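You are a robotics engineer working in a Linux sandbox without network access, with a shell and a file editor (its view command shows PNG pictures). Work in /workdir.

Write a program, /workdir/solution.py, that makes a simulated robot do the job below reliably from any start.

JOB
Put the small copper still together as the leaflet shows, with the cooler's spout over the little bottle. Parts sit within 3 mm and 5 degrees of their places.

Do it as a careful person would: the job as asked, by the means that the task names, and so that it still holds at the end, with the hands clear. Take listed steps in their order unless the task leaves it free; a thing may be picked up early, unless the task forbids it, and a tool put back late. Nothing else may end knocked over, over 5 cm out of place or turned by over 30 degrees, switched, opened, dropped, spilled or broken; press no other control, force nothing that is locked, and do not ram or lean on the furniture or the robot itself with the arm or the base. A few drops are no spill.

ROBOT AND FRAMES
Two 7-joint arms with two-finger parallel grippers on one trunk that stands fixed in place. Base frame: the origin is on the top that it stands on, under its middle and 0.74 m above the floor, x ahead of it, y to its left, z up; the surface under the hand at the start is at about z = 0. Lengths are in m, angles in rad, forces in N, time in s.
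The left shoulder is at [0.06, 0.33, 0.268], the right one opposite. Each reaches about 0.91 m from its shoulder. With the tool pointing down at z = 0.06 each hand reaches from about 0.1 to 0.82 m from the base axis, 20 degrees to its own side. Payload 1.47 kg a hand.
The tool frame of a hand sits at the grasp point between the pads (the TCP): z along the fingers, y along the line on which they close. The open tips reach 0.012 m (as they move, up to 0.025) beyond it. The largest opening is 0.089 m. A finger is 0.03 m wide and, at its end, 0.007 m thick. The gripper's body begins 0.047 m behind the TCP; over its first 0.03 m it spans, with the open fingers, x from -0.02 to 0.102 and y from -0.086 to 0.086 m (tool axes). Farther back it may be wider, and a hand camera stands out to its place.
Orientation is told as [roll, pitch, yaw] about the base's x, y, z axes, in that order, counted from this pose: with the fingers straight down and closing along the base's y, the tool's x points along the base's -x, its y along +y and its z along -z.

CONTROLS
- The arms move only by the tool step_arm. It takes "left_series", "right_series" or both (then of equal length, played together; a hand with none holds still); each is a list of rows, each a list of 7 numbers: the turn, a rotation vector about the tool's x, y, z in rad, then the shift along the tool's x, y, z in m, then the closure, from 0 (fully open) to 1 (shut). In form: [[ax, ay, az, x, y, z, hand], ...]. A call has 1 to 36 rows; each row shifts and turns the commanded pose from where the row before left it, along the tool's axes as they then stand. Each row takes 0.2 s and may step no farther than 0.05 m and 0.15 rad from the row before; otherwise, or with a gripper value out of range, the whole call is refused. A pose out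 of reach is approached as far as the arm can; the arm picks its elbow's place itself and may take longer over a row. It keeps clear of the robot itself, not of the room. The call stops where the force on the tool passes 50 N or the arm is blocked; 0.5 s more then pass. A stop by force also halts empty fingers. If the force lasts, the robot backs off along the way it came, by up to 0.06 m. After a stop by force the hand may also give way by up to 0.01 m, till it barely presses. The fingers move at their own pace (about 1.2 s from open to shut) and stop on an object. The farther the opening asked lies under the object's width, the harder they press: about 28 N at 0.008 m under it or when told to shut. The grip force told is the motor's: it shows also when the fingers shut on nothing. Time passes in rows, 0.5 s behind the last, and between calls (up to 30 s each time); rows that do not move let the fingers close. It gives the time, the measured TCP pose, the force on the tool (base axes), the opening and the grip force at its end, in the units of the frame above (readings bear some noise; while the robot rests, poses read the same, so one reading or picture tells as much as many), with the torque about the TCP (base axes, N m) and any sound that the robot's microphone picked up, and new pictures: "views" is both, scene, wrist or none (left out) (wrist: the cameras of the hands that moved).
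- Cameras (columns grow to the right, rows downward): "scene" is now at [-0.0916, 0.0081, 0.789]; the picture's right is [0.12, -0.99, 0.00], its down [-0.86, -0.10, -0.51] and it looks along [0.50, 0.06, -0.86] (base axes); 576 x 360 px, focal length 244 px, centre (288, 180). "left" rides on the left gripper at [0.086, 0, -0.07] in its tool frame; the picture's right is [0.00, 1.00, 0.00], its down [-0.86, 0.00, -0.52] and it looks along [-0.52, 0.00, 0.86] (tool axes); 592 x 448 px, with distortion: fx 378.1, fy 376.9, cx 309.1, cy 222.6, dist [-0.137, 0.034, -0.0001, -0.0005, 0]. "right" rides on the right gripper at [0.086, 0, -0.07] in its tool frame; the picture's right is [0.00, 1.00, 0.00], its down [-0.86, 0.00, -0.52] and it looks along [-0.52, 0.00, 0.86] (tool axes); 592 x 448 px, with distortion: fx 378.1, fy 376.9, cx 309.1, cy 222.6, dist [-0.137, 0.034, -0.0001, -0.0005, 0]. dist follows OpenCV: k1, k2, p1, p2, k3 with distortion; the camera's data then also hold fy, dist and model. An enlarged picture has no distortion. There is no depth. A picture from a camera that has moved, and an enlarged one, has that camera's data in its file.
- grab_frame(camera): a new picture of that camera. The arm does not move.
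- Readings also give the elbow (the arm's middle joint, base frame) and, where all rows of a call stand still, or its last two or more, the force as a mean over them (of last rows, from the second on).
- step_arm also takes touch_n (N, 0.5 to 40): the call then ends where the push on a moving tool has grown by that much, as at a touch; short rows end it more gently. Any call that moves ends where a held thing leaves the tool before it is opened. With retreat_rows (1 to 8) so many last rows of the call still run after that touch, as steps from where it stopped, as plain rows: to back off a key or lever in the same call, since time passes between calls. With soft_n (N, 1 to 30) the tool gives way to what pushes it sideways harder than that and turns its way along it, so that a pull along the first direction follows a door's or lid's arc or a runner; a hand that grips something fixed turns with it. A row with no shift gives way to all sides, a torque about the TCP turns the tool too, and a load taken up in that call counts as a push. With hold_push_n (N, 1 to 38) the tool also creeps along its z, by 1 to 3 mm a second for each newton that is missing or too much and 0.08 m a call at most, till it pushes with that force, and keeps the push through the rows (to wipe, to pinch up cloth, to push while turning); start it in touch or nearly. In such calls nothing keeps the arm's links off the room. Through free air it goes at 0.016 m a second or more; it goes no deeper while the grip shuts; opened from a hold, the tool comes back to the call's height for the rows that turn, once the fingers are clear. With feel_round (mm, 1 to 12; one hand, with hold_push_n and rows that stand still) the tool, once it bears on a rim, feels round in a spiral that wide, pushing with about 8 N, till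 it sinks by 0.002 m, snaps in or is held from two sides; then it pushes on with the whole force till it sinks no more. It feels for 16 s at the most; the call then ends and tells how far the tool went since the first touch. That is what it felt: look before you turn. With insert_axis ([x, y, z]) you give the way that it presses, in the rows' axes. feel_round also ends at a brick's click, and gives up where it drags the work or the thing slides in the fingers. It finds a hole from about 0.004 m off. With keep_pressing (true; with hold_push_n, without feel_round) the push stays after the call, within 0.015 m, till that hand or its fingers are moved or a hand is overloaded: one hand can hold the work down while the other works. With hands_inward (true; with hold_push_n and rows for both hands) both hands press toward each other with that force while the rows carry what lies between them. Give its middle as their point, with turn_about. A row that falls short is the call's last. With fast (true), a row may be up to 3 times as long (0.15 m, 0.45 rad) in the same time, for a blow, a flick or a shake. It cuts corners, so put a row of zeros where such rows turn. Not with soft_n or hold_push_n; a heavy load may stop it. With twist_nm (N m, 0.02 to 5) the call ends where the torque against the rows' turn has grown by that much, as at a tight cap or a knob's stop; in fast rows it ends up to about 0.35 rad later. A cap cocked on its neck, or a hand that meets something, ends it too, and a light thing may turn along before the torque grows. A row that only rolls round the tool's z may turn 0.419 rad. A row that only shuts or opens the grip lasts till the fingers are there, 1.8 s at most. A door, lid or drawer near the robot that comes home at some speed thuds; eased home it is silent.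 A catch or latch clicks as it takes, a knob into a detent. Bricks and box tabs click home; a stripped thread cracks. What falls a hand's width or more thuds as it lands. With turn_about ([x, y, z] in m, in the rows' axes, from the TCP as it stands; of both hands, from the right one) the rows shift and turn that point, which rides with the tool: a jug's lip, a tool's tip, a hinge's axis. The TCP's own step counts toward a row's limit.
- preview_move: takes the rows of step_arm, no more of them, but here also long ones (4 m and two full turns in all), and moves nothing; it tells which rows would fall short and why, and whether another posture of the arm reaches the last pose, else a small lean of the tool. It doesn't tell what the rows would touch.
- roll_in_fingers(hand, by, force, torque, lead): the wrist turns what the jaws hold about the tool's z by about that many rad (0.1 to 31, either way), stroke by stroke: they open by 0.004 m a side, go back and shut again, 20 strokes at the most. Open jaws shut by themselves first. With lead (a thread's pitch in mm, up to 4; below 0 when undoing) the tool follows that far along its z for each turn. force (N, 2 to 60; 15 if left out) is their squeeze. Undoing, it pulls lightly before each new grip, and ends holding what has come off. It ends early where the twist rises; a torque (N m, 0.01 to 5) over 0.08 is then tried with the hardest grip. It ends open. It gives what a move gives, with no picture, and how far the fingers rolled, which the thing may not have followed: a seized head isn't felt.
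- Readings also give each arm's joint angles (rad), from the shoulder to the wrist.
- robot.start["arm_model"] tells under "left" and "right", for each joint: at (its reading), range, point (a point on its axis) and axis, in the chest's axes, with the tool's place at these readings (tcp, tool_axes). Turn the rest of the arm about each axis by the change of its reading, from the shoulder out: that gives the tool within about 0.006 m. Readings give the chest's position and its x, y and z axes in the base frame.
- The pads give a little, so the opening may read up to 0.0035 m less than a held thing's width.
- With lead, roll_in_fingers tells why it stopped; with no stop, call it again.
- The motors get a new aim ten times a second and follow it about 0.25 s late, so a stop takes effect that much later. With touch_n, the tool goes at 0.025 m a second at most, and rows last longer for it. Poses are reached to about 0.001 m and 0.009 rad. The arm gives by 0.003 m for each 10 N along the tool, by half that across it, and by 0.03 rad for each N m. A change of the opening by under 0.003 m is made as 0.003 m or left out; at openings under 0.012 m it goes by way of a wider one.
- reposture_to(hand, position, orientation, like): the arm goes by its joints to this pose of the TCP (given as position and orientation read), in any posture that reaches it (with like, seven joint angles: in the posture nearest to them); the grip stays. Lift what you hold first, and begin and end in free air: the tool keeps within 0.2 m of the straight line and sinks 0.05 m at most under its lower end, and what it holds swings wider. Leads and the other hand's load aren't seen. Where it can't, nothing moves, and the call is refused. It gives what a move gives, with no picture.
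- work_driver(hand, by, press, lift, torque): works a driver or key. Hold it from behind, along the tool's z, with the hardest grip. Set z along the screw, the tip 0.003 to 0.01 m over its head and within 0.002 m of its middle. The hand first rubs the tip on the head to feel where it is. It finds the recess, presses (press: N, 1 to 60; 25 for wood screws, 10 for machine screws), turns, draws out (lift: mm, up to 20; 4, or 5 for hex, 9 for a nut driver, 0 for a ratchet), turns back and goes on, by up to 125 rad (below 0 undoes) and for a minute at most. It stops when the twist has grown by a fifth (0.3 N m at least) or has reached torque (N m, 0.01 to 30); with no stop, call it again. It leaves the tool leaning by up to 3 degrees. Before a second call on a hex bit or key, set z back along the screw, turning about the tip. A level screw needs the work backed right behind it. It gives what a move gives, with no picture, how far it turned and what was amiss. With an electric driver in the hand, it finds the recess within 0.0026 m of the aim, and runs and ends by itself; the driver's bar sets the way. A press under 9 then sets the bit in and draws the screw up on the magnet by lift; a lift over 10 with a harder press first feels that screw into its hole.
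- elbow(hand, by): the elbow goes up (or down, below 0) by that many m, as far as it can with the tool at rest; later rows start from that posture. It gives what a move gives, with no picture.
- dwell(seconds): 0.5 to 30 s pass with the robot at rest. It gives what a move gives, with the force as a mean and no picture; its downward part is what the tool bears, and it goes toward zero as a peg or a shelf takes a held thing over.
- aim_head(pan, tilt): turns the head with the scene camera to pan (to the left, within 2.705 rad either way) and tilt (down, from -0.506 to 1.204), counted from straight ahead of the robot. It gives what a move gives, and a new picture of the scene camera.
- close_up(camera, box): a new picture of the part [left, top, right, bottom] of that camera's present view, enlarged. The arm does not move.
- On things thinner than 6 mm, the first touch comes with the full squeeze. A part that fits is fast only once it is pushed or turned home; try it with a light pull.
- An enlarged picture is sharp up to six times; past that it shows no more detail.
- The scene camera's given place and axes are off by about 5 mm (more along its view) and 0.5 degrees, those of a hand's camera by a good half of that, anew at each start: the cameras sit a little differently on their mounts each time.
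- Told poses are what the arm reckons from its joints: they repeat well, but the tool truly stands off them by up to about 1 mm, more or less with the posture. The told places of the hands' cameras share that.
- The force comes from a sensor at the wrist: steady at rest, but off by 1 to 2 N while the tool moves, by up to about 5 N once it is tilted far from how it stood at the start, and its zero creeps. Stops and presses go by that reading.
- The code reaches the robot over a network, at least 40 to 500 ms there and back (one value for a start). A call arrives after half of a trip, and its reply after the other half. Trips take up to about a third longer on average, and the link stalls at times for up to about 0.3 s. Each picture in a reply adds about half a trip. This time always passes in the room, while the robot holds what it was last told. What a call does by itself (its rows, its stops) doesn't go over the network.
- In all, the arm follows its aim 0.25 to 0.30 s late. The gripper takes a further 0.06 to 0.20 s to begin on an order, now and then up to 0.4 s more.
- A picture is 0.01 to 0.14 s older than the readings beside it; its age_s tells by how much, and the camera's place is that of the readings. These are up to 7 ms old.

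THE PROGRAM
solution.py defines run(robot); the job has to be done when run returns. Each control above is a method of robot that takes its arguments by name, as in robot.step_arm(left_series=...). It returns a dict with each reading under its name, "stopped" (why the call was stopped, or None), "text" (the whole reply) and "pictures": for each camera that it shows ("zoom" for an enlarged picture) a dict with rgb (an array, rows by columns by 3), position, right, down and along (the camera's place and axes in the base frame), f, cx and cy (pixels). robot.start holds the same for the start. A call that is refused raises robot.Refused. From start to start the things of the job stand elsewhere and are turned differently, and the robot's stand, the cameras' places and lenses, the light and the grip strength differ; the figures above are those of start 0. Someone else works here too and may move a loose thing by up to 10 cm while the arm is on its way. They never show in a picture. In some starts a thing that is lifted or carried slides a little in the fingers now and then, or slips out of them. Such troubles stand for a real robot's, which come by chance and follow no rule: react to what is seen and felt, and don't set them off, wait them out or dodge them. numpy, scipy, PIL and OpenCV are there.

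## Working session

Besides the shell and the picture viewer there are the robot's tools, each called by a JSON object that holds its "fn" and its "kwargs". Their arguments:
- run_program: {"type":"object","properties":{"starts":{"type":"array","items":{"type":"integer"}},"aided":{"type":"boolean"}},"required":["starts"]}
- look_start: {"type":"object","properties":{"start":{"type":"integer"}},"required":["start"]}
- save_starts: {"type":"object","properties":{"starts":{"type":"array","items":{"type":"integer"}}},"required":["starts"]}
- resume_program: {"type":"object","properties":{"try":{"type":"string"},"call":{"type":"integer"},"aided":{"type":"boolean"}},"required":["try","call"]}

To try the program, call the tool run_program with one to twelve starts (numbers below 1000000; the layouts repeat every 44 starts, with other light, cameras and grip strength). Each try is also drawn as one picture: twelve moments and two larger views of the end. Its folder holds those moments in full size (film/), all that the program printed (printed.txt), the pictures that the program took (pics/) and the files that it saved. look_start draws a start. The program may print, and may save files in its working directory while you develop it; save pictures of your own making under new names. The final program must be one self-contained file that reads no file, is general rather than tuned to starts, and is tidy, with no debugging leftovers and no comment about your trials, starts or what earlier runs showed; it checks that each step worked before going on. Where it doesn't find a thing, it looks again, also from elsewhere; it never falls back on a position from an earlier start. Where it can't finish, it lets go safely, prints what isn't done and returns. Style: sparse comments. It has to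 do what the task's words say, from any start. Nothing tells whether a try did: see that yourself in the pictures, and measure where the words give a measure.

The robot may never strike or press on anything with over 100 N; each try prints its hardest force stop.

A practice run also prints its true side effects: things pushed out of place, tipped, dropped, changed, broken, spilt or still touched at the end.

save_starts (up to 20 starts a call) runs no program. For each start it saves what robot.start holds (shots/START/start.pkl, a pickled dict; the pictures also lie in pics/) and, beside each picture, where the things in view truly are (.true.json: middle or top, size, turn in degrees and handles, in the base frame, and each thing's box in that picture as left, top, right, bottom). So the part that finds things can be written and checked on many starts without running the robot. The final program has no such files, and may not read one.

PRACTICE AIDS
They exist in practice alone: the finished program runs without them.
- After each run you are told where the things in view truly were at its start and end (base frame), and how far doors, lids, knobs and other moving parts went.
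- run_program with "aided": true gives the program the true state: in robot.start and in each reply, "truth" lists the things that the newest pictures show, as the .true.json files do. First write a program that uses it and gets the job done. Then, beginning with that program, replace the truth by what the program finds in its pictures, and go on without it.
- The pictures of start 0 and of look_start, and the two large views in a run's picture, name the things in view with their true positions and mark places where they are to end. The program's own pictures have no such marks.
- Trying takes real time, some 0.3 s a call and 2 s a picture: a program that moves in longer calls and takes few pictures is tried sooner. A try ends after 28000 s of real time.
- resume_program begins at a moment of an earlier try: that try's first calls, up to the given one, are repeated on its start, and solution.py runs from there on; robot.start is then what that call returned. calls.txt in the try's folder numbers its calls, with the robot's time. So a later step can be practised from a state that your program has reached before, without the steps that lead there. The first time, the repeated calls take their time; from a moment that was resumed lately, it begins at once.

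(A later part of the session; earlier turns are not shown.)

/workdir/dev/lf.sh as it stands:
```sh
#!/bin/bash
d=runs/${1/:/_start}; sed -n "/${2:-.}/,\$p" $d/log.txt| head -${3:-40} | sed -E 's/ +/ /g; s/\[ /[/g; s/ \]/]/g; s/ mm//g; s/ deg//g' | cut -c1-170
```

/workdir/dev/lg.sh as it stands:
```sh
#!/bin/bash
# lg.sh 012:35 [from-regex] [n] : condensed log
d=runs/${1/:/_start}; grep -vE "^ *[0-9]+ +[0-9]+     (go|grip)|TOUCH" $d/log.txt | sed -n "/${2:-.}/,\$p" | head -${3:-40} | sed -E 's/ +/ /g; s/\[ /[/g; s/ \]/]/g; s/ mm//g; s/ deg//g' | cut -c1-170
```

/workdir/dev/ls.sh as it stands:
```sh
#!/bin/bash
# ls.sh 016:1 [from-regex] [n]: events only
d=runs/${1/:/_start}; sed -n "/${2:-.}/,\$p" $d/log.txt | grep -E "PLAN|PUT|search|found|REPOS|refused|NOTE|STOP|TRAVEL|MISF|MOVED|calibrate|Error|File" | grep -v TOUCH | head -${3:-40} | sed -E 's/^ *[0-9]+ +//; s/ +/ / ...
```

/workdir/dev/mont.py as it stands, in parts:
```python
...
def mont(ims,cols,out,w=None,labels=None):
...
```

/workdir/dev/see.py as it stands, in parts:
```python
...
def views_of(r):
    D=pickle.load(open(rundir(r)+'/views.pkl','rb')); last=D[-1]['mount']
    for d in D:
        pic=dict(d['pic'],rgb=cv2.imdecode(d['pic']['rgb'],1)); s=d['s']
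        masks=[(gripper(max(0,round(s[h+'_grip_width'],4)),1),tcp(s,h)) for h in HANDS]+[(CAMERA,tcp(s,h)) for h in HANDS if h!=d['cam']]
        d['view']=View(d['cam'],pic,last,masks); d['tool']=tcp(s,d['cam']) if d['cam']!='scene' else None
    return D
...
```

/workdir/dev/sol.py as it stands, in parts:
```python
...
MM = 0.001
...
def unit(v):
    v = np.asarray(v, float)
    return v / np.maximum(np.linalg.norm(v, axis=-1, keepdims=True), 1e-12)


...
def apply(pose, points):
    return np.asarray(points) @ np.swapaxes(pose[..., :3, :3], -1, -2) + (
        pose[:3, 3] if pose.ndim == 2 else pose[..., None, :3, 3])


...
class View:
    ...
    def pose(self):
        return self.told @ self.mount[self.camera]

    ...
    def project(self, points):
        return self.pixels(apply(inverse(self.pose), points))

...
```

{"fn": "run_program", "kwargs": {"starts": [1,2,5,25,38,4,10,15], "aided": true}}

```text
start 1: the program ran to its end; ended at 917 s after 433 calls; force stops 0; side effects: al head on the floor; picture: runs/017_start1/film.png
truly, at the start (base frame, m): spirit burner middle [0.267, 0.168, 0.034], turned 146.0 degrees; fire drum middle [0.27, 0.266, 0.04], turned -84.0 degrees; copper boiler middle [0.477, 0.077, 0.054], turned 91.0 degrees; brass lavender column middle [0.48, 0.26, 0.038], turned 145.0 degrees; copper onion head middle [0.152, -0.208, 0.024], turned 64.0 degrees; little bottle middle [0.2, -0.294, 0.014], turned 88.0 degrees; copper cooler middle [0.346, -0.332, 0.06], turned 40.0 degrees; swan neck pipe middle [0.44, -0.285, 0.061], turned -90.0 degrees; still stand middle [0.355, -0.035, 0.072], turned -90.0 degrees; still board middle [0.365, -0.035, 0.032], turned -90.0 degrees; still leaflet middle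 [0.63, -0.307, 0.133], turned -88.0 degrees
truly, at the end (base frame, m): fire drum middle [0.36, 0.026, 0.052], turned -85.0 degrees; copper boiler middle [0.361, 0.026, 0.112], turned 92.0 degrees; brass lavender column middle [0.361, 0.025, 0.168], turned 147.0 degrees; little bottle middle [0.2, -0.294, 0.014], turned 88.0 degrees; copper cooler middle [0.346, -0.332, 0.06], turned 40.0 degrees; swan neck pipe middle [0.44, -0.285, 0.061], turned -90.0 degrees
truly, parts that move: fruit cabinet fifth third drawer slides from 0 (shut) to 296 (open) mm: 0 at the start, 0 to 0 on the way, 0 at the end
Stopped: the head won't go into place. Not in place: head, bottle, cooler, pipe.

start 2: the program ran to its end; ended at 1146 s after 520 calls; force stops 0; side effects: none; picture: runs/017_start2/film.png
truly, at the start (base frame, m): spirit burner middle [0.3, 0.281, 0.034], turned -62.0 degrees; fire drum middle [0.206, 0.387, 0.034], turned -160.0 degrees; copper boiler middle [0.463, 0.204, 0.048], turned 177.0 degrees; brass lavender column middle [0.255, 0.189, 0.038], turned 9.0 degrees; copper onion head middle [0.103, 0.008, 0.024], turned 86.0 degrees; little bottle middle [0.142, -0.208, 0.03], turned 72.0 degrees; copper cooler middle [0.263, -0.3, 0.06], turned -90.0 degrees; swan neck pipe middle [0.39, -0.235, 0.061], turned -90.0 degrees; still stand middle [0.305, 0.015, 0.072], turned -90.0 degrees; still board middle [0.315, 0.015, 0.032], turned -90.0 degrees; still leaflet middle [0.564, -0.267, 0.133], turned -90.0 degrees; egg timer dial middle [0.85, 0.238, 0.184], turned to 0.0 degrees (shut 0.0, open 300.0); fruit cabinet fifth third drawer middle [0.75, 0.364, -0.05], slid to 0.0 (shut 0.0, open 0.296)
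truly, at the end (base frame, m): fire drum middle [0.311, 0.075, 0.052], turned -152.0 degrees; copper boiler middle [0.31, 0.075, 0.112], turned -153.0 degrees; brass lavender column middle [0.31, 0.074, 0.168], turned 11.0 degrees; copper onion head middle [0.31, 0.074, 0.219], turned -133.0 degrees; little bottle middle [0.142, -0.208, 0.03], turned 72.0 degrees; copper cooler middle [0.263, -0.3, 0.06], turned -90.0 degrees; swan neck pipe middle [0.39, -0.235, 0.061], turned -90.0 degrees
truly, parts that move: egg timer dial turns from 0 (shut) to 300 (open) degrees: 0 at the start, 0 to 0 on the way, 0 at the end; fruit cabinet fifth third drawer slides from 0 (shut) to 296 (open) mm: 0 at the start, 0 to 0 on the way, 0 at the end
Stopped: the column won't go into place. Not in place: column, bottle, cooler, pipe.

start 5: the program ran to its end; ended at 452 s after 221 calls; force stops 0; side effects: none; picture: runs/017_start5/film.png
truly, at the start (base frame, m): spirit burner middle [0.205, 0.15, 0.034], turned -2.0 degrees; fire drum middle [0.214, 0.327, 0.04], turned 64.0 degrees; copper boiler middle [0.343, 0.268, 0.054], turned 5.0 degrees; brass lavender column middle [0.457, 0.368, 0.033], turned -94.0 degrees; copper onion head middle [0.23, -0.118, 0.049], turned -15.0 degrees; little bottle middle [0.176, -0.223, 0.03], turned -70.0 degrees; copper cooler middle [0.263, -0.25, 0.06], turned -90.0 degrees; swan neck pipe middle [0.39, -0.185, 0.061], turned -90.0 degrees; still leaflet middle [0.582, -0.213, 0.133], turned -89.0 degrees; still stand middle [0.305, 0.065, 0.072], turned -90.0 degrees; still board middle [0.315, 0.065, 0.032], turned -90.0 degrees
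truly, at the end (base frame, m): fire drum middle [0.31, 0.125, 0.052], turned 20.0 degrees; copper boiler middle [0.31, 0.125, 0.112], turned 4.0 degrees; brass lavender column middle [0.31, 0.124, 0.168], turned -76.0 degrees; copper onion head middle [0.311, 0.124, 0.219], turned -15.0 degrees; little bottle middle [0.269, -0.004, 0.054], turned -19.0 degrees; copper cooler middle [0.309, -0.005, 0.17], turned -91.0 degrees; swan neck pipe middle [0.319, 0.06, 0.251], turned -83.0 degrees
truly, parts that move: fruit cabinet fifth third drawer slides from 0 (shut) to 296 (open) mm: 0 at the start, 0 to 0 on the way, 0 at the end
The still is assembled.

start 25: the program ran to its end; ended at 693 s after 339 calls; force stops 0; side effects: none; picture: runs/017_start25/film.png
truly, at the start (base frame, m): spirit burner middle [0.334, 0.297, 0.034], turned 8.0 degrees; fire drum middle [0.199, 0.322, 0.028], turned 108.0 degrees; copper boiler middle [0.42, 0.255, 0.054], turned -90.0 degrees; brass lavender column middle [0.549, 0.382, 0.026], turned -99.0 degrees; copper onion head middle [0.292, -0.104, 0.049], turned -93.0 degrees; little bottle middle [0.225, -0.14, 0.03], turned -105.0 degrees; copper cooler middle [0.313, -0.25, 0.06], turned -90.0 degrees; swan neck pipe middle [0.44, -0.185, 0.061], turned -90.0 degrees; still stand middle [0.355, 0.065, 0.072], turned -90.0 degrees; still board middle [0.365, 0.065, 0.032], turned -90.0 degrees; still leaflet middle [0.633, -0.196, 0.133], turned -89.0 degrees
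truly, at the end (base frame, m): spirit burner middle [0.36, 0.124, 0.04], turned 2.0 degrees; fire drum middle [0.36, 0.125, 0.052], turned 117.0 degrees; copper boiler middle [0.36, 0.123, 0.112], turned -85.0 degrees; brass lavender column middle [0.361, 0.124, 0.168], turned 112.0 degrees; copper onion head middle [0.36, 0.124, 0.219], turned -99.0 degrees; little bottle middle [0.319, -0.006, 0.054], turned -77.0 degrees; copper cooler middle [0.359, -0.004, 0.17], turned -90.0 degrees; swan neck pipe middle [0.368, 0.06, 0.251], turned -83.0 degrees
truly, parts that move: egg timer dial turns from 0 (shut) to 300 (open) degrees: 0 at the start, 0 to 0 on the way, 0 at the end; fruit cabinet fifth third drawer slides from 0 (shut) to 296 (open) mm: 0 at the start, 0 to 0 on the way, 0 at the end
The still is assembled.

start 38: the program ran to its end; ended at 772 s after 340 calls; force stops 0; side effects: none; picture: runs/017_start38/film.png
truly, at the start (base frame, m): spirit burner middle [0.458, 0.211, 0.026], turned -166.0 degrees; fire drum middle [0.201, 0.392, 0.034], turned -80.0 degrees; copper boiler middle [0.245, 0.202, 0.054], turned -156.0 degrees; brass lavender column middle [0.349, 0.349, 0.038], turned -104.0 degrees; copper onion head middle [0.255, -0.155, 0.049], turned -90.0 degrees; little bottle middle [0.156, -0.263, 0.014], turned 90.0 degrees; copper cooler middle [0.124, -0.142, 0.024], turned -86.0 degrees; swan neck pipe middle [0.39, -0.235, 0.061], turned -90.0 degrees; still stand middle [0.305, 0.015, 0.072], turned -90.0 degrees; still board middle [0.315, 0.015, 0.032], turned -90.0 degrees; still leaflet middle [0.575, -0.265, 0.133], turned -87.0 degrees
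truly, at the end (base frame, m): spirit burner middle [0.31, 0.074, 0.04], turned -135.0 degrees; fire drum middle [0.309, 0.075, 0.052], turned -66.0 degrees; copper boiler middle [0.309, 0.074, 0.112], turned -152.0 degrees; brass lavender column middle [0.309, 0.074, 0.168], turned -101.0 degrees; copper onion head middle [0.31, 0.074, 0.219], turned -84.0 degrees; little bottle middle [0.268, -0.055, 0.054], turned -103.0 degrees; copper cooler middle [0.309, -0.055, 0.17], turned -90.0 degrees; swan neck pipe middle [0.319, 0.01, 0.251], turned -83.0 degrees
truly, parts that move: fruit cabinet fifth third drawer slides from 0 (shut) to 296 (open) mm: 0 at the start, 0 to 0 on the way, 0 at the end; egg timer dial turns from 0 (shut) to 300 (open) degrees: 0 at the start, 0 to 0 on the way, 0 at the end
The still is assembled.

start 4: the program ran to its end; ended at 539 s after 277 calls; force stops 0; side effects: none; picture: runs/017_start4/film.png
truly, at the start (base frame, m): spirit burner middle [0.22, 0.236, 0.034], turned 57.0 degrees; fire drum middle [0.208, 0.347, 0.04], turned 35.0 degrees; copper boiler middle [0.37, 0.205, 0.054], turned -90.0 degrees; brass lavender column middle [0.349, 0.3, 0.038], turned 68.0 degrees; copper onion head middle [0.099, -0.024, 0.024], turned 31.0 degrees; little bottle middle [0.168, -0.263, 0.03], turned -75.0 degrees; copper cooler middle [0.263, -0.3, 0.06], turned -90.0 degrees; swan neck pipe middle [0.39, -0.235, 0.061], turned -90.0 degrees; still stand middle [0.305, 0.015, 0.072], turned -90.0 degrees; still board middle [0.315, 0.015, 0.032], turned -90.0 degrees; still leaflet middle [0.571, -0.273, 0.133], turned -86.0 degrees
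truly, at the end (base frame, m): fire drum middle [0.31, 0.074, 0.052], turned 23.0 degrees; copper boiler middle [0.31, 0.074, 0.112], turned -88.0 degrees; brass lavender column middle [0.309, 0.073, 0.168], turned 73.0 degrees; copper onion head middle [0.309, 0.074, 0.219], turned -135.0 degrees; little bottle middle [0.269, -0.055, 0.054], turned 16.0 degrees; copper cooler middle [0.309, -0.055, 0.17], turned -90.0 degrees; swan neck pipe middle [0.318, 0.009, 0.251], turned -82.0 degrees
truly, parts that move: fruit cabinet fifth third drawer slides from 0 (shut) to 296 (open) mm: 0 at the start, 0 to 0 on the way, 0 at the end
The still is assembled.

start 10: the program ran to its end; ended at 137 s after 56 calls; force stops 0; side effects: none; picture: runs/017_start10/film.png
truly, at the start (base frame, m): spirit burner middle [0.321, 0.303, 0.034], turned 24.0 degrees; fire drum middle [0.202, 0.265, 0.028], turned -1.0 degrees; copper boiler middle [0.454, 0.228, 0.054], turned -140.0 degrees; brass lavender column middle [0.44, 0.347, 0.038], turned -95.0 degrees; copper onion head middle [0.305, -0.155, 0.049], turned -90.0 degrees; little bottle middle [0.192, -0.29, 0.014], turned 90.0 degrees; copper cooler middle [0.313, -0.3, 0.06], turned -90.0 degrees; swan neck pipe middle [0.44, -0.235, 0.061], turned -90.0 degrees; still stand middle [0.355, 0.015, 0.072], turned -90.0 degrees; still board middle [0.365, 0.015, 0.032], turned -90.0 degrees; still leaflet middle [0.615, -0.285, 0.133], turned -90.0 degrees
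truly, at the end (base frame, m): spirit burner middle [0.321, 0.303, 0.034], turned 24.0 degrees; fire drum middle [0.202, 0.265, 0.028], turned -1.0 degrees; copper boiler middle [0.454, 0.228, 0.054], turned -140.0 degrees; brass lavender column middle [0.44, 0.347, 0.038], turned -95.0 degrees; copper onion head middle [0.305, -0.155, 0.049], turned -90.0 degrees; little bottle middle [0.192, -0.29, 0.014], turned 90.0 degrees; copper cooler middle [0.313, -0.3, 0.06], turned -90.0 degrees; swan neck pipe middle [0.44, -0.235, 0.061], turned -90.0 degrees
truly, parts that move: egg timer dial turns from 0 (shut) to 300 (open) degrees: 0 at the start, 0 to 0 on the way, 0 at the end
solution.py:699: RuntimeWarning: divide by zero encountered in remainder
  return rows[np.random.default_rng(0).permutation(max(count, len(rows)))[:count] % len(rows)]
CRASH ^^^^^^^^^^^^^^^^^^^^^^^^^^^
  File "solution.py", line 701, in template
    inside = some(inside, INSIDE)
  File "solution.py", line 699, in some
    return rows[np.random.default_rng(0).permutation(max(count, len(rows)))[:count] % len(rows)]
           ~~~~^^^^^^^^^^^^^^^^^^^^^^^^^^^^^^^^^^^^^^^^^^^^^^^^^^^^^^^^^^^^^^^^^^^^^^^^^^^^^^^^^
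IndexError: index 0 is out of bounds for axis 0 with size 0

start 15: the program ran to its end; ended at 1080 s after 527 calls; force stops 0; side effects: none; picture: runs/017_start15/film.png
truly, at the start (base frame, m): spirit burner middle [0.344, 0.256, 0.034], turned -126.0 degrees; fire drum middle [0.211, 0.392, 0.033], turned 2.0 degrees; copper boiler middle [0.514, 0.216, 0.048], turned -59.0 degrees; brass lavender column middle [0.429, 0.387, 0.038], turned -63.0 degrees; copper onion head middle [0.154, -0.018, 0.024], turned -81.0 degrees; little bottle middle [0.193, -0.193, 0.03], turned -32.0 degrees; copper cooler middle [0.313, -0.25, 0.06], turned -90.0 degrees; swan neck pipe middle [0.44, -0.185, 0.061], turned -90.0 degrees; still stand middle [0.355, 0.065, 0.072], turned -90.0 degrees; still leaflet middle [0.609, -0.232, 0.133], turned -92.0 degrees; still board middle [0.365, 0.065, 0.032], turned -90.0 degrees
truly, at the end (base frame, m): spirit burner middle [0.359, 0.125, 0.04], turned -138.0 degrees; fire drum middle [0.36, 0.125, 0.052], turned 36.0 degrees; copper boiler middle [0.359, 0.126, 0.112], turned -4.0 degrees; brass lavender column middle [0.359, 0.125, 0.168], turned -70.0 degrees; copper onion head middle [0.359, 0.125, 0.219], turned 13.0 degrees; little bottle middle [0.193, -0.193, 0.03], turned -32.0 degrees; copper cooler middle [0.313, -0.25, 0.06], turned -90.0 degrees; swan neck pipe middle [0.44, -0.185, 0.061], turned -90.0 degrees
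truly, parts that move: egg timer dial turns from 0 (shut) to 300 (open) degrees: 0 at the start, 0 to 0 on the way, 0 at the end; fruit cabinet fifth third drawer slides from 0 (shut) to 296 (open) mm: 0 at the start, 0 to 0 on the way, 0 at the end
Stopped: the column won't go into place. Not in place: column, bottle, cooler, pipe.
```

```bash
cd /workdir; dev/ls.sh 017:1 "PLAN head" 14; echo; dev/lf.sh 017:1 "PLAN head" 24 | cut -c1-140; for s in 2 15; do echo "== $s"; dev/ls.sh 017:$s "PLAN head" 22; done
```

```text
94 PLAN head 45s l w58 c10.0 pick (169 -213 41) lean 10 to 40 cam -26 place (423 264 52) lean 10 to -5 cam -71 STAGING head
102 STOP step_arm stopped in row 30 (left hand): the held thing left the tool
102 NOTE heard: thud
102 TRAVEL FAILED left (423 264 82) lean 10 to -5 cam -71 [-0.2 -0.2 0.3 2. 0.1 1.5 -1.1]
104 NOTE heard: thud, thud, thud
109 PUT head False misfit inf lost
128 search ['head'] 
128 found head NOT
142 search ['head'] 
142 found head NOT
156 search ['head'] 
156 found head NOT
175 search ['head'] 
175 found head NOT

 582 94 PLAN head 45s l w58 c10.0 pick (169 -213 41) lean 10 to 40 cam -26 place (423 264 52) lean 10 to -5 cam -71 STAGING head
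 584 95 grip l 78 ->78.0 F [-0.1 -0.1 -0.1]
 594 96 go l 34 (179 -205 115) lean 10 to 40 cam -26 off [-1.3 -0.4 1.8] [-0.1 0. -0.2] F [0.4 -0.2 0.2] w78.0 
 596 97 refine #29 head sup 0.56 0.29 (182.9 -220.6 40.1) tilt 115.9 to 158 moved [0. -0.6 -0.3] [0.1 -0.3 -0.4] |err [0. -0.2 -0.1] tilt 11
 599 98 go l 1 (177 -207 104) lean 10 to 41 cam -27 off [-0.3 0.6 -0.1] [-0.2 -0.2 0.2] F [0.3 0. 0.4] w78.0 
 604 99 go l 2 {'touch_n': 5} (169 -214 40) lean 10 to 41 cam -27 off [0. -0.3 0.4] [0. -0.1 0.] F [0. -0.4 0.4] w78.0 
 609 100 grip l 0 ->58.0 F [0. -0.2 0.8]
 611 101 go l 1 (169 -214 71) lean 9 to 41 cam -27 off [0.6 0.4 -0.4] [0.1 -0.1 -0.] F [0. 0. -0.7] w58.0 
 632 102 STOP step_arm stopped in row 30 (left hand): the held thing left the tool
 632 102 NOTE heard: thud
 632 102 go l 36 (423 264 82) lean 10 to -5 cam -71 off [1.7 -1. 218.4] [-0.2 0.1 -0.1] F [0. -0.2 0.4] w18.9 SHORT
 632 102 TRAVEL FAILED left (423 264 82) lean 10 to -5 cam -71 [-0.2 -0.2 0.3 2. 0.1 1.5 -1.1]
 634 103 grip l 0 ->0.0 F [0.1 -0.1 0.2]
 636 104 NOTE heard: thud, thud, thud
 636 104 grip l 0 ->0.0 F [0.1 -0.2 0.1]
 640 105 grip l 78 ->78.0 F [0.2 -0.1 0.]
 649 106 go l 2 {'touch_n': 12} (438 262 374) lean 10 to -4 cam -72 off [-0.7 0.7 0.9] [0. 0. 0.] F [-0.1 0.1 0.7] w78.0 
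 658 108 go l 14 (280 550 400) lean 0 to -180 cam -94 off [0.1 -0.1 -1.1] [0.1 -0.1 -0.1] F [0. 0.3 0.3] w78.0 
 659 109 refine #30 head sup 0.07 0.04 (426.3 244.9 297.1) tilt 115.6 to 114 moved [-3.3 -2.9 -2.9] [0.1 0.2 0.3] |err [-1623.2 -360.5 997.1
 659 109 PUT head False misfit inf lost
 668 111 go l 14 (300 204 419) lean 14 to 90 cam -90 off [0.8 0.1 1.4] [-0.1 -0.1 0.1] F [-0.2 0.1 0.] w78.0 
 677 113 go l 16 (396 -45 361) lean 14 to 172 cam -8 off [-0.3 -0.4 0.1] [-0.1 0.1 0.1] F [0.2 0.1 -0.1] w78.0 
 686 115 go l 16 (330 -102 361) lean 14 to 90 cam -90 off [0.6 0.6 -0.4] [-0. 0. -0.2] F [-0.1 -0.1 -0.1] w78.0 
 694 117 go l 17 (263 -35 361) lean 14 to -0 cam 180 off [-0.6 -0.4 0.4] [0.3 0.1 0.] F [0.2 0.5 0.5] w78.0 
== 2
122 PLAN head 42s l w58 c9.4 pick (121 8 40) lean 6 to -24 cam 4 place (410 402 41) lean 6 to -114 cam -86 STAGING head
139 PUT head True misfit 136.02 [102. 311.2 -141.4] [-99.3 -64.1 -37.7]
140 PLAN head 14s l w58 c6.2 pick (410 420 39) lean 40 to 97 cam 92 place (308 327 43) lean 75 to 75 cam -105 STAGING head
157 PUT head True misfit 98.23 [-5. 240.5 -170.3] [-0. -0. 105.]
158 PLAN head 10s l w18 c1.8 pick (311 317 93) lean 15 to 15 cam 15 place (313 80 263) lean 15 to 60 cam 60
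175 PUT head True misfit inf lost
194 search ['column', 'head'] 
194 found column NOT
194 found head (310.2 73.4 182.3) tilt 0.0 to -28 score 0.69 |err [0.2 -0.6 0.3] tilt 0 yaw -133.0
208 search ['column'] 
208 found column NOT
222 search ['column'] 
222 found column NOT
241 search ['column'] 
241 found column NOT
255 search ['column'] 
255 found column NOT
269 search ['column'] 
269 found column NOT
288 search ['column'] 
288 found column NOT
302 search ['column'] 
== 15
128 PLAN head 51s l w58 c9.2 pick (169 -16 40) lean 10 to 173 cam 2 place (414 365 52) lean 10 to 83 cam -88 STAGING head
145 PUT head True misfit 106.83 [55. 222.6 -132.4] [-86.3 -86.7 -54.3]
146 PLAN head 16s l w58 c6.0 pick (413 382 49) lean 40 to 89 cam 92 place (407 392 43) lean 75 to 120 cam -60 STAGING head
163 PUT head True misfit 104.04 [54.9 255.7 -170.3] [-0. 0. 119.6]
164 PLAN head 5s l w18 c1.1 pick (414 381 95) cam 15 place (359 125 265) cam 15
181 PUT head True misfit inf lost
200 search ['column', 'head'] 
200 found column NOT
200 found head (358.5 125.6 182.3) tilt 0.0 to 160 score 0.71 |err [-0.5 0.6 0.3] tilt 0 yaw 13.0
214 search ['column'] 
214 found column NOT
228 search ['column'] 
228 found column NOT
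247 search ['column'] 
247 found column NOT
261 search ['column'] 
261 found column NOT
275 search ['column'] 
275 found column NOT
294 search ['column'] 
294 found column NOT
308 search ['column'] 
```

```bash
cd /workdir && for s in 2 15; do grep -B8 "PUT head True misfit inf" runs/017_start$s/log.txt | grep -E "refine|lower" | sed -E 's/ +/ /g' | cut -c1-200; grep "stock" runs/017_start$s/log.txt | sed -n '8,9p' | cut -c1-150; done; for s in 4 5 25 38; do echo "== $s"; dev/ls.sh 017:$s . 90 | grep -vE "found|calibrate|True misfit 0" | cut -c1-200; done; grep -h "preview refused" runs/017_*/log.txt | sed -E 's/ +/ /g' | cut -c1-330 | awk '!s[$6$7$8]++' | head -20
```

```text
 955 170 lower 0.4 [-0.1 -0.1 0.4] mm [-0.3 -0.2 -0.1] deg F [-0.2 -0.2 1.4]
 973 175 refine #51 head sup 0.21 0.57 (311.0 73.4 182.3) tilt 0.0 to -169 moved [ 1.2 -0.7 -0.5] mm [0.3 0.2 0. ] deg |err [ 1. -0.6 0.3] tilt 0 yaw -133.0
 901 158 stock STAND 0.62 0.6 pipe 0.97 cool 0.99 bott 0.74 head 1.08 colu 0.92 | undone 4
1240 222 stock STAND 0.62 0.6 pipe 0.97 cool 0.99 bott 0.73 colu 0.27 boil 0.80 | undone 4
 951 176 lower 0.2 [0. 0. 0.2] mm [-0.3 0. -0.3] deg F [-0.3 -0.3 0.3]
 971 181 refine #53 head sup 0.21 0.52 (357.7 126.1 182.3) tilt 0.0 to 56 moved [-1. 1.4 -0.2] mm [ 0.3 -0. -0. ] deg |err [-1.3 1.1 0.3] tilt 0 yaw 13.0
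 885 164 stock STAND 0.62 0.2 pipe 0.98 cool 1.05 bott 1.06 head 1.10 colu 0.87 | undone 4
1225 228 stock STAND 0.61 0.2 pipe 0.98 cool 1.06 bott 1.07 colu 0.38 boil 0.84 | undone 4
== 4
22 search ['bottle', 'drum', 'boiler', 'column', 'cooler', 'head', 'burner'] 
22 PLAN burner 38s r w10 c2.5 pick (219 236 64) cam 101 place (309 74 70) cam 105
40 PLAN drum 10s r w58 c2.4 pick (210 342 61) lean 15 to -63 cam 117 place (311 69 73) lean 15 to -75 cam 105
58 PLAN boiler 3s l w53 c0.9 pick (370 205 95) cam 13 place (309 74 153) cam 15
76 PLAN column 4s l w53 c1.1 pick (349 300 60) cam 10 place (309 74 190) cam 15
94 PLAN head 36s l w58 c9.9 pick (117 -26 38) lean 20 to -1 cam -4 place (318 311 51) lean 20 to -91 cam -94 STAGING head
111 PUT head True misfit 104.86 [7.7 221.1 -131.9] [-90.4 -84.6 -56.8]
112 PLAN head 13s l w58 c6.1 pick (319 335 45) lean 70 to 86 cam -91 place (325 339 50) lean 45 to 60 cam 60 STAGING head
129 PUT head True misfit 102.02 [9.5 254.1 -170.3] [0. 0. 60.3]
130 PLAN head 7s l w18 c1.7 pick (319 328 94) cam 0 place (309 74 265) cam -0
148 preview refused l at (168 -221 200) lean 30 to 89 cam 89 of 33 left hand would fall short: row 26 (row 26: the arm would meet the robot's body; sh
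148 preview refused l at (167 -259 103) lean 30 to 89 cam 89 of 36 left hand would fall short: row 36 (row 36: the arm would meet the other arm; short
148 preview refused l at (167 -259 103) lean 30 to 89 cam 89 of 36 left hand would fall short: row 36 (row 36: the arm would meet the other arm; short
148 preview refused l at (192 -242 147) lean 15 to 89 cam -91 of 36 left hand would fall short: row ..33 (row 32: the arm would meet the other arm; sh
148 preview refused l at (204 -242 259) lean 15 to 89 cam -91 of 36 left hand would fall short: row ..36 (row 30: the arm would meet the other arm; sh
148 preview refused l at (200 -242 261) lean 15 to 89 cam -91 of 36 left hand would fall short: row ..36 (row 30: the arm would meet the other arm; sh
148 preview refused l at (181 -219 136) lean 30 to 74 cam -106 of 36 left hand would fall short: row ..36 (row 33: the arm would meet the other arm; s
148 preview refused l at (181 -219 136) lean 30 to 74 cam -106 of 36 left hand would fall short: row ..36 (row 33: the arm would meet the other arm; s
148 preview refused l at (181 -219 136) lean 30 to 74 cam -106 of 36 left hand would fall short: row ..36 (row 33: the arm would meet the other arm; s
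148 preview refused l at (208 -223 179) lean 30 to 119 cam 119 of 36 left hand would fall short: row ..33 (row 31: the arm would meet the other arm; s
148 preview refused l at (199 -223 286) lean 30 to 119 cam 119 of 36 left hand would fall short: row ..36 (row 29: the arm would meet the other arm; s
148 preview refused l at (192 -223 287) lean 30 to 119 cam 119 of 36 left hand would fall short: row ..36 (row 29: the arm would meet the other arm; s
148 PLAN bottle 60s r w16 c3.7 pick (175 -257 71) lean 30 to 44 cam 44 place (261 -48 95) lean 30 to 135 cam 135
166 PLAN cooler 7s l w54 c1.9 pick (279 -296 71) lean 15 to 90 cam -90 place (326 -50 181) lean 15 to 90 cam -90
184 PLAN pipe 4s r w18 c1.2 pick (389 -236 112) cam 90 place (318 9 303) cam 98
209 MISFITS 0.38 0.06 0.33 0.25 0.39 0.24 0.46 0.28
== 5
22 search ['bottle', 'drum', 'boiler', 'column', 'cooler', 'head', 'burner'] 
22 PLAN burner 42s r w10 c2.2 pick (204 150 64) cam -45 place (309 125 70) cam -45
40 PLAN drum 11s r w58 c2.4 pick (217 324 61) lean 15 to -45 cam 135 place (309 119 73) lean 15 to -90 cam 90
58 PLAN boiler 4s l w53 c1.4 pick (348 269 95) lean 15 to 2 cam 2 place (314 125 153) lean 15 to 0 cam 0
76 PLAN column 4s l w53 c1.8 pick (461 365 49) lean 18 to -30 cam -141 place (306 121 185) lean 15 to -120 cam -120
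94 PLAN head 7s l w18 c1.1 pick (229 -118 95) cam 179 place (309 125 265) cam -180
112 PLAN bottle 5s l w28 c1.9 pick (173 -221 47) lean 15 to 129 cam -51 place (265 -5 71) lean 15 to -180 cam 0
130 PLAN cooler 13s l w54 c1.5 pick (279 -245 71) lean 15 to 89 cam -91 place (326 1 181) lean 15 to 90 cam -90
148 PLAN pipe 6s r w18 c1.3 pick (388 -185 113) cam 90 place (317 60 303) cam 98
173 MISFITS 0.17 0.31 0.16 0.18 0.50 0.21 0.42 0.30
== 25
22 search ['bottle', 'drum', 'boiler', 'column', 'cooler', 'head', 'burner'] 
36 search ['column'] 
36 PLAN burner 14s l w10 c2.7 pick (334 296 64) cam 15 place (360 124 70) cam 15
54 preview refused r at (200 317 112) lean 30 to -80 cam -80 of 36 right hand would fall short: row ..18 (row 17: the arm would meet the robot's body;
54 PLAN drum 19s r w58 c2.5 pick (200 317 47) lean 30 to -80 cam -80 place (356 123 71) lean 30 to -165 cam -165
77 search ['drum'] 
77 PLAN drum 14s l w58 c3.1 pick (192 410 47) lean 30 to 26 cam 26 place (364 126 71) lean 30 to 30 cam 30
95 PLAN boiler 3s l w53 c0.8 pick (421 254 95) cam 10 place (360 124 153) cam 15
113 PLAN column 9s l w53 c6.9 pick (562 372 42) lean 28 to -66 cam 179 place (365 141 182) lean 75 to 75 cam 75
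122 PLAN column 12s l w53 c8.4 pick (560 373 43) lean 29 to -65 cam 179 place (365 141 182) lean 75 to 75 cam 75
131 PLAN column 10s l w53 c9.9 pick (560 373 43) lean 29 to -65 cam 179 place (365 141 182) lean 75 to 75 cam 75
140 PLAN column 61s l w53 c8.1 pick (546 384 40) lean 16 to 155 cam 175 place (447 381 52) lean 16 to 65 cam 85 STAGING column
158 PUT column True misfit 98.58 [87.4 277.3 -104.7] [70. 70.5 -76.7]
159 PLAN column 5s l w53 c3.7 pick (445 361 50) lean 30 to -86 cam -98 place (363 136 182) lean 60 to 75 cam -105
177 PLAN head 5s l w18 c1.3 pick (292 -105 95) cam -158 place (360 124 265) cam -165
195 PLAN bottle 11s l w28 c1.5 pick (222 -140 47) lean 15 to 152 cam 152 place (316 -6 71) lean 15 to 180 cam 180
213 PLAN cooler 12s r w54 c1.5 pick (330 -251 73) cam -90 place (377 -6 183) cam -90
231 PLAN pipe 7s r w18 c1.4 pick (439 -187 112) cam 90 place (369 59 303) cam 98
256 MISFITS 0.10 0.65 0.39 0.48 0.32 0.44 0.39 0.31
== 38
22 search ['bottle', 'drum', 'boiler', 'column', 'cooler', 'head', 'burner'] 
22 PLAN burner 37s l w10 c4.2 pick (472 210 57) lean 18 to -18 cam -154 place (308 72 72) lean 15 to -120 cam -120
40 PLAN drum 13s l w58 c2.6 pick (203 398 53) lean 33 to 41 cam 8 place (313 77 71) lean 30 to 30 cam 30
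58 PLAN boiler 5s r w53 c1.5 pick (242 197 95) lean 15 to -116 cam 64 place (306 70 153) lean 15 to -120 cam 60
85 search ['boiler'] 
85 PLAN boiler 13s l w53 c1.9 pick (311 194 95) cam 12 place (309 75 153) cam 15
103 PLAN column 11s l w53 c1.3 pick (349 350 60) cam 13 place (309 75 190) cam 15
121 PLAN head 7s l w18 c1.4 pick (255 -155 94) cam -153 place (309 75 265) cam -150
139 preview refused l at (182 -249 169) lean 16 to 33 cam -1 of 31 left hand would fall short: row ..30 (row 25: the arm would meet the other arm; sho
139 preview refused l at (182 -249 180) lean 16 to 33 cam -1 of 36 left hand would fall short: row ..35 (row 30: the arm would meet the other arm; sho
139 preview refused l at (182 -249 180) lean 16 to 33 cam -1 of 36 left hand would fall short: row ..36 (row 31: the arm would meet the other arm; sho
139 PLAN bottle 73s l w28 c8.2 pick (159 -266 36) lean 29 to -10 cam 5 place (377 401 45) lean 29 to -100 cam -85 STAGING bottle
156 PUT bottle True misfit inf lost
175 search ['bottle'] 
175 PLAN bottle 12s l w28 c4.3 pick (368 408 36) lean 32 to 81 cam 92 place (285 318 44) lean 60 to 60 cam -120 STAGING bottle
192 PUT bottle True misfit 118.62 [6.7 355.6 -12.] [-0. -0. 165.]
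193 PLAN bottle 28s l w28 c2.4 pick (278 301 59) lean 15 to 15 cam -165 place (265 -55 71) lean 15 to -180 cam 0
212 PLAN cooler 11s r w54 c5.6 pick (119 -125 35) lean 28 to 178 cam -174 place (329 -63 174) lean 60 to -75 cam 105
230 PLAN pipe 5s r w18 c1.2 pick (390 -235 113) cam 90 place (318 10 303) cam 98
255 MISFITS 0.31 0.11 0.42 0.45 0.39 0.34 0.14 0.13
 384 54 preview refused r at (200 317 112) lean 30 to -80 cam -80 of 36 right hand would fall short: row ..18 (row 17: the arm would meet the robot's body; short by 0.053 m and 0.0 rad; another posture of the arm reaches the last pose)
 843 139 preview refused l at (182 -249 169) lean 16 to 33 cam -1 of 31 left hand would fall short: row ..30 (row 25: the arm would meet the other arm; short by 0.026 m and 0.0 rad; another posture of the arm reaches the last pose)
 826 148 preview refused l at (168 -221 200) lean 30 to 89 cam 89 of 33 left hand would fall short: row 26 (row 26: the arm would meet the robot's body; short by 0.01 m and 0.035 rad; no clear posture reaches the last pose from here; it does with the tool turned by [0...0...-0.14] rad about the base a
 832 148 preview refused l at (167 -259 103) lean 30 to 89 cam 89 of 36 left hand would fall short: row 36 (row 36: the arm would meet the other arm; short by 0.01 m and 0.0 rad; no clear posture reaches the last pose from here; it does with the tool turned by [0...0...-0.14] rad about the base axes)
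 840 148 preview refused l at (192 -242 147) lean 15 to 89 cam -91 of 36 left hand would fall short: row ..33 (row 32: the arm would meet the other arm; short by 0.027 m and 0.0 rad; no clear posture reaches the last pose from here; it does with the tool turned by [-0...0...0.0] rad about the base axes
 844 148 preview refused l at (204 -242 259) lean 15 to 89 cam -91 of 36 left hand would fall short: row ..36 (row 30: the arm would meet the other arm; short by 0.025 m and 0.0 rad; no clear posture reaches the last pose from here; it does with the tool turned by [-0...0...0.0] rad about the base axes
 848 148 preview refused l at (200 -242 261) lean 15 to 89 cam -91 of 36 left hand would fall short: row ..36 (row 30: the arm would meet the other arm; short by 0.03 m and 0.0 rad; no clear posture reaches the last pose from here; it does with the tool turned by [-0...0...0.0] rad about the base axes)
 853 148 preview refused l at (181 -219 136) lean 30 to 74 cam -106 of 36 left hand would fall short: row ..36 (row 33: the arm would meet the other arm; short by 0.013 m and 0.0 rad; no clear posture reaches the last pose from here; it does with the tool turned by [-0...0...-0.087] rad about the base a
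 866 148 preview refused l at (208 -223 179) lean 30 to 119 cam 119 of 36 left hand would fall short: row ..33 (row 31: the arm would meet the other arm; short by 0.017 m and 0.0 rad; no clear posture reaches the last pose from here; it does with the tool turned by [-0...0...-0.14] rad about the base ax
 871 148 preview refused l at (199 -223 286) lean 30 to 119 cam 119 of 36 left hand would fall short: row ..36 (row 29: the arm would meet the other arm; short by 0.021 m and 0.0 rad; no clear posture reaches the last pose from here; it does with the tool turned by [-0...0...-0.14] rad about the base ax
 876 148 preview refused l at (192 -223 287) lean 30 to 119 cam 119 of 36 left hand would fall short: row ..36 (row 29: the arm would meet the other arm; short by 0.026 m and 0.0 rad; no clear posture reaches the last pose from here; it does with the tool turned by [-0...0...-0.14] rad about the base ax
```

```bash
cd /workdir && dev/lg.sh 017:10 "PLAN" 14 | cut -c1-150; echo; dev/lf.sh 017:25 "PLAN column 9s" 12 | cut -c1-170; echo; dev/lg.sh 017:38 "PLAN bottle 73s" 6
```

```text
 650 113 PLAN column 9s l w53 c6.9 pick (562 372 42) lean 28 to -66 cam 179 place (365 141 182) lean 75 to 75 cam 75
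 651 114 grip l 73 ->72.8 F [0.2 -0.9 -0.2]
 660 115 go l 20 (577 340 108) lean 28 to -66 cam 179 off [1.6 -0.3 0.6] [-0.2 -0.1 0.4] F [-0.7 -1.3 -0.3] w72.8 
 662 116 refine #40 column sup 0.35 0.32 (522.0 385.4 27.4) tilt 89.9 to -7 moved [-2.3 0.7 1.7] [0.1 0.8 0.1] |err [-1.2 0.2 1.5] tilt 89 yaw -99.0
 664 117 go l 1 (574 345 100) lean 29 to -65 cam 179 off [-0. 0.1 0.5] [0.2 0. -0.3] F [-0.3 -1.4 0.] w72.8 
 669 118 STOP step_arm stopped in row 2 (left hand): TOUCH
 669 118 go l 2 {'touch_n': 5} (560 373 43) lean 29 to -65 cam 179 off [5.6 -11.9 24.8] [0.1 0. -0.3] F [-0.9 -1.5 0.7] w72.8 SHORT
 670 119 grip l 73 ->72.8 F [-0.7 -1.7 -0.1]
 677 120 go l 2 {'touch_n': 12} (581 328 134) lean 29 to -65 cam 179 off [0. -0.6 0.9] [-0. -0.1 -0.1] F [-0.7 -1.4 -0.1] w72.8 
 685 121 go l 19 (280 550 400) lean 0 to -180 cam -94 off [-1.8 0.5 -1.4] [-0.3 0. 0.2] F [0.6 -0.7 -0.4] w72.8 
 686 122 stock STAND 0.56 1.1 pipe 0.89 cool 0.95 bott 0.91 head 1.03 colu 0.82 boil 1.06 | undone 5
 698 122 PLAN column 12s l w53 c8.4 pick (560 373 43) lean 29 to -65 cam 179 place (365 141 182) lean 75 to 75 cam 75

 873 139 PLAN bottle 73s l w28 c8.2 pick (159 -266 36) lean 29 to -10 cam 5 place (377 401 45) lean 29 to -100 cam -85 STAGING bottle
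 889 142 refine #44 bottle sup 0.58 0.77 (183.6 -262.7 16.3) tilt 93.4 to -180 moved [-1.8 0.2 1.4] [0.1 -2. -1.] |err [-2.4 0.2 0.5] tilt 90 yaw 90.0
 925 148 gauge #45 bottle sup 0.72 in tool [3.5 0.2 0.9] [0.1 -3.7 0.1] |err [-0.2 1. 0.7] tilt 88 yaw 1.0
 957 156 refine #46 bottle sup 0.09 0.13 (378.8 373.2 26.0) tilt 90.3 to 90 moved [-1. -1.5 0.1] [1.3 -0. -1.2] |err [12.7 -1.8 11.8] tilt 90 yaw 0.0
 957 156 PUT bottle True misfit inf lost
1033 175 search ['bottle'] views [48, 49, 50, 51, 52, 53, 54, 55, 56]
```

```bash
cd /workdir && cat runs/017_start10/log.txt | grep -vE "  go |grip" | sed -E 's/ +/ /g' | cut -c1-150 | head -30; dev/lf.sh 017:38 "gauge #45" 8 | cut -c1-170; python3 dev/see.py 017:25 40 -w
```

```text
 120 22 calibrate True 9 (354.3 15.7 0.1) tilt 0.0 to 0 [-0.7 25.2 0. ] mm [ 0. 0. -0.1] deg left [ 1.4 -0. 2.4] mm [-0.1 -0.2 0. ] deg right [1. 1.2 
 130 22 search ['bottle', 'drum', 'boiler', 'column', 'cooler', 'head', 'burner', 'pipe'] views [0, 1, 2, 3, 4, 5, 6, 7, 8]
 241 22 found bottle (221.6 -288.1 15.4) tilt 91.6 to -178 score 0.98 |err [-0.4 0.9 0.6] tilt 90 yaw 90.0
 241 22 found drum (201.4 266.0 0.0) tilt 0.0 to -16 score 0.97 |err [-0.6 1. -0.4] tilt 0 yaw -1.0
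 241 22 found boiler (453.7 229.0 12.0) tilt 0.0 to 105 score 0.88 |err [-0.3 1. -0.2] tilt 0 yaw -140.0
 241 22 found column (439.4 348.2 12.0) tilt 0.0 to -130 score 0.87 |err [-0.6 1.2 -0. ] tilt 0 yaw -95.0
 241 22 found cooler (329.1 -299.4 12.0) tilt 0.0 to -132 score 0.73 |err [-0.2 0.6 0.1] tilt 0 yaw -90.0
 241 22 found head (304.3 -154.4 12.0) tilt 0.0 to -88 score 0.96 |err [-0.7 0.6 0. ] tilt 0 yaw -90.0
 241 22 found burner (320.2 304.2 12.0) tilt 0.0 to 85 score 0.80 |err [-0.8 1.2 -0.3] tilt 0 yaw 24.0
 241 22 found pipe NOT
 337 36 search ['pipe'] views [0, 1, 2, 3, 4, 5, 6, 7, 8, 9, 10, 11, 12, 13, 14]
 344 36 Traceback (most recent call last):
 File "solution.py", line 1905, in run
 try: _run(robot)
 ~~~~^^^^^^^
 File "solution.py", line 1785, in run
 job.assemble()
 ~~~~~~~~~~~~^^
 File "solution.py", line 1758, in assemble
 self.take_stock()
 ~~~~~~~~~~~~~~~^^
 File "solution.py", line 1810, in <lambda>
 orig=getattr(cls,name); setattr(cls,name,lambda *a,**k:f(orig,*a,**k))
 ~^^^^^^^^^^^^^
 File "solution.py", line 1891, in _
 _S.matches=[]; o(s); _log('stock',*_S.matches,'| undone',len(s.undone()))
 ~^^^
 File "solution.py", line 1616, in take_stock
 world.search(missing, views)
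 ~~~~~~~~~~~~^^^^^^^^^^^^^^^^
 925 148 gauge #45 bottle sup 0.72 in tool [3.5 0.2 0.9] [0.1 -3.7 0.1] |err [-0.2 1. 0.7] tilt 88 yaw 1.0
 928 149 go l 1 {'touch_n': 5} (377 405 75) lean 26 to -102 cam -86 off [0.3 -0.3 0.] [-0.2 0. 0.2] F [0.7 0.2 -0.6] w27.6 
 930 150 grip l 0 ->27.6 F [0.7 0.3 -0.4]
 938 151 STOP step_arm stopped in row 22 (left hand): TOUCH
 938 151 go l 51 {'touch_n': 4} (377 405 0) lean 25 to -102 cam -85 off [-0.1 0.3 47.] [0. 0. 0.] F [0.7 0.4 -0.4] w27.6 SHORT
 942 152 grip l 48 ->47.6 F [0.6 0.3 -0.1]
 948 153 go l 2 {'touch_n': 12} (370 373 115) lean 25 to -102 cam -85 off [-1.1 0.2 0.3] [0. 0. 0.] F [1. 0.3 -0.1] w47.6 
 955 155 go l 15 (280 550 400) lean 0 to -180 cam -94 off [-0.2 -1. 0.2] [0.1 -0. -0.1] F [0.6 0.4 0.1] w47.6 
```

View /tmp/a.png

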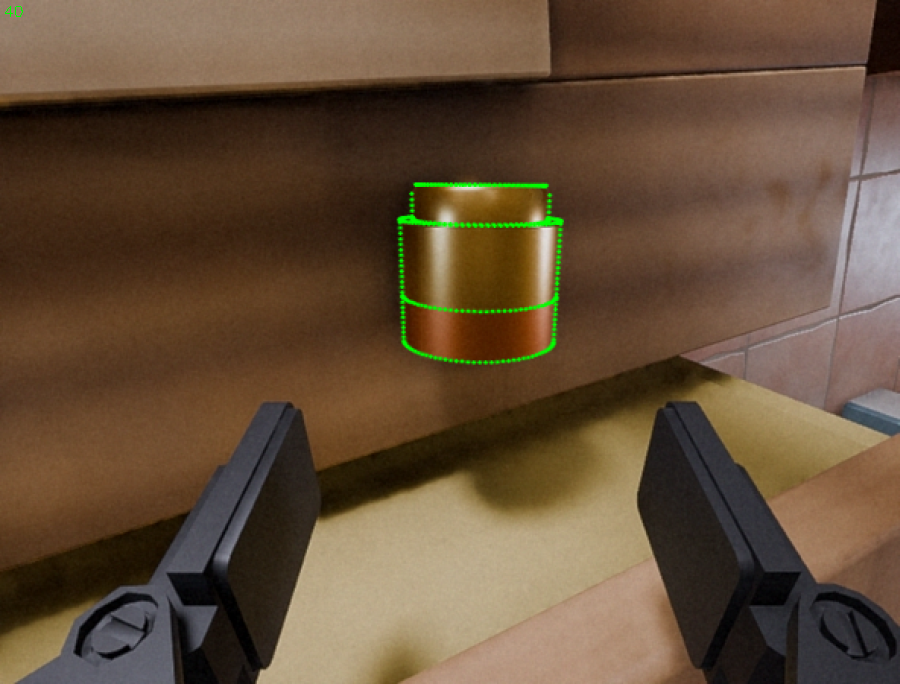

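```bash
cd /workdir && python3 - <<'EOF'
import sys; sys.path.insert(0,'dev')
from see import *
D=views_of('016:25'); E=views_of('017:25'); B=D[-1]['board']
def plane(w,a,b,k):
    r=[w.pose[:3,:3]@np.array([*((np.array(p)*k-w.centre)/w.f),1]) for p in (a,b)]; nn=unit(np.cross(*r)); return nn,nn@w.eye
k=592/900
lo=plane(E[40]['view'],(395,683),(900,435),k); hi=plane(E[40]['view'],(655,683),(900,540),k)
for name,p in (('lower',lo),('upper',hi)):
    for y in (0.3,0.4): print(name,y,[(z,round(1e3*((p[1]-p[0][1]*y-p[0][2]*z/1e3)/p[0][0]-B[0,3]))) for z in (100,120,140,160,180)])
print(E[40]['view'].eye*1e3)
ims=[]
for v in (D[41]['view'],D[49]['view'],D[40]['view'],E[40]['view']):
    im=cv2.resize(v.rgb,None,fx=2,fy=2)
    for (x,z),c in (((268,135),(0,255,0)),((285,100),(255,0,0)),((262,165),(0,0,255))):
        for y in np.arange(20,500,8):
            u=v.project(apply(B,np.array([x,y,z])*MM))*2+0.5; cv2.circle(im,tuple(u.astype(int).tolist()),2,c,-1)
    ims.append(im)
mont(ims,2,'/tmp/a.png',700,list('abcd'))
EOF
```

```text
lower 0.3 [(100, 265), (120, 239), (140, 213), (160, 188), (180, 162)]
lower 0.4 [(100, 266), (120, 240), (140, 214), (160, 189), (180, 163)]
upper 0.3 [(100, 313), (120, 276), (140, 238), (160, 201), (180, 163)]
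upper 0.4 [(100, 317), (120, 280), (140, 242), (160, 205), (180, 167)]
[512.2 310.7 183.3]
```

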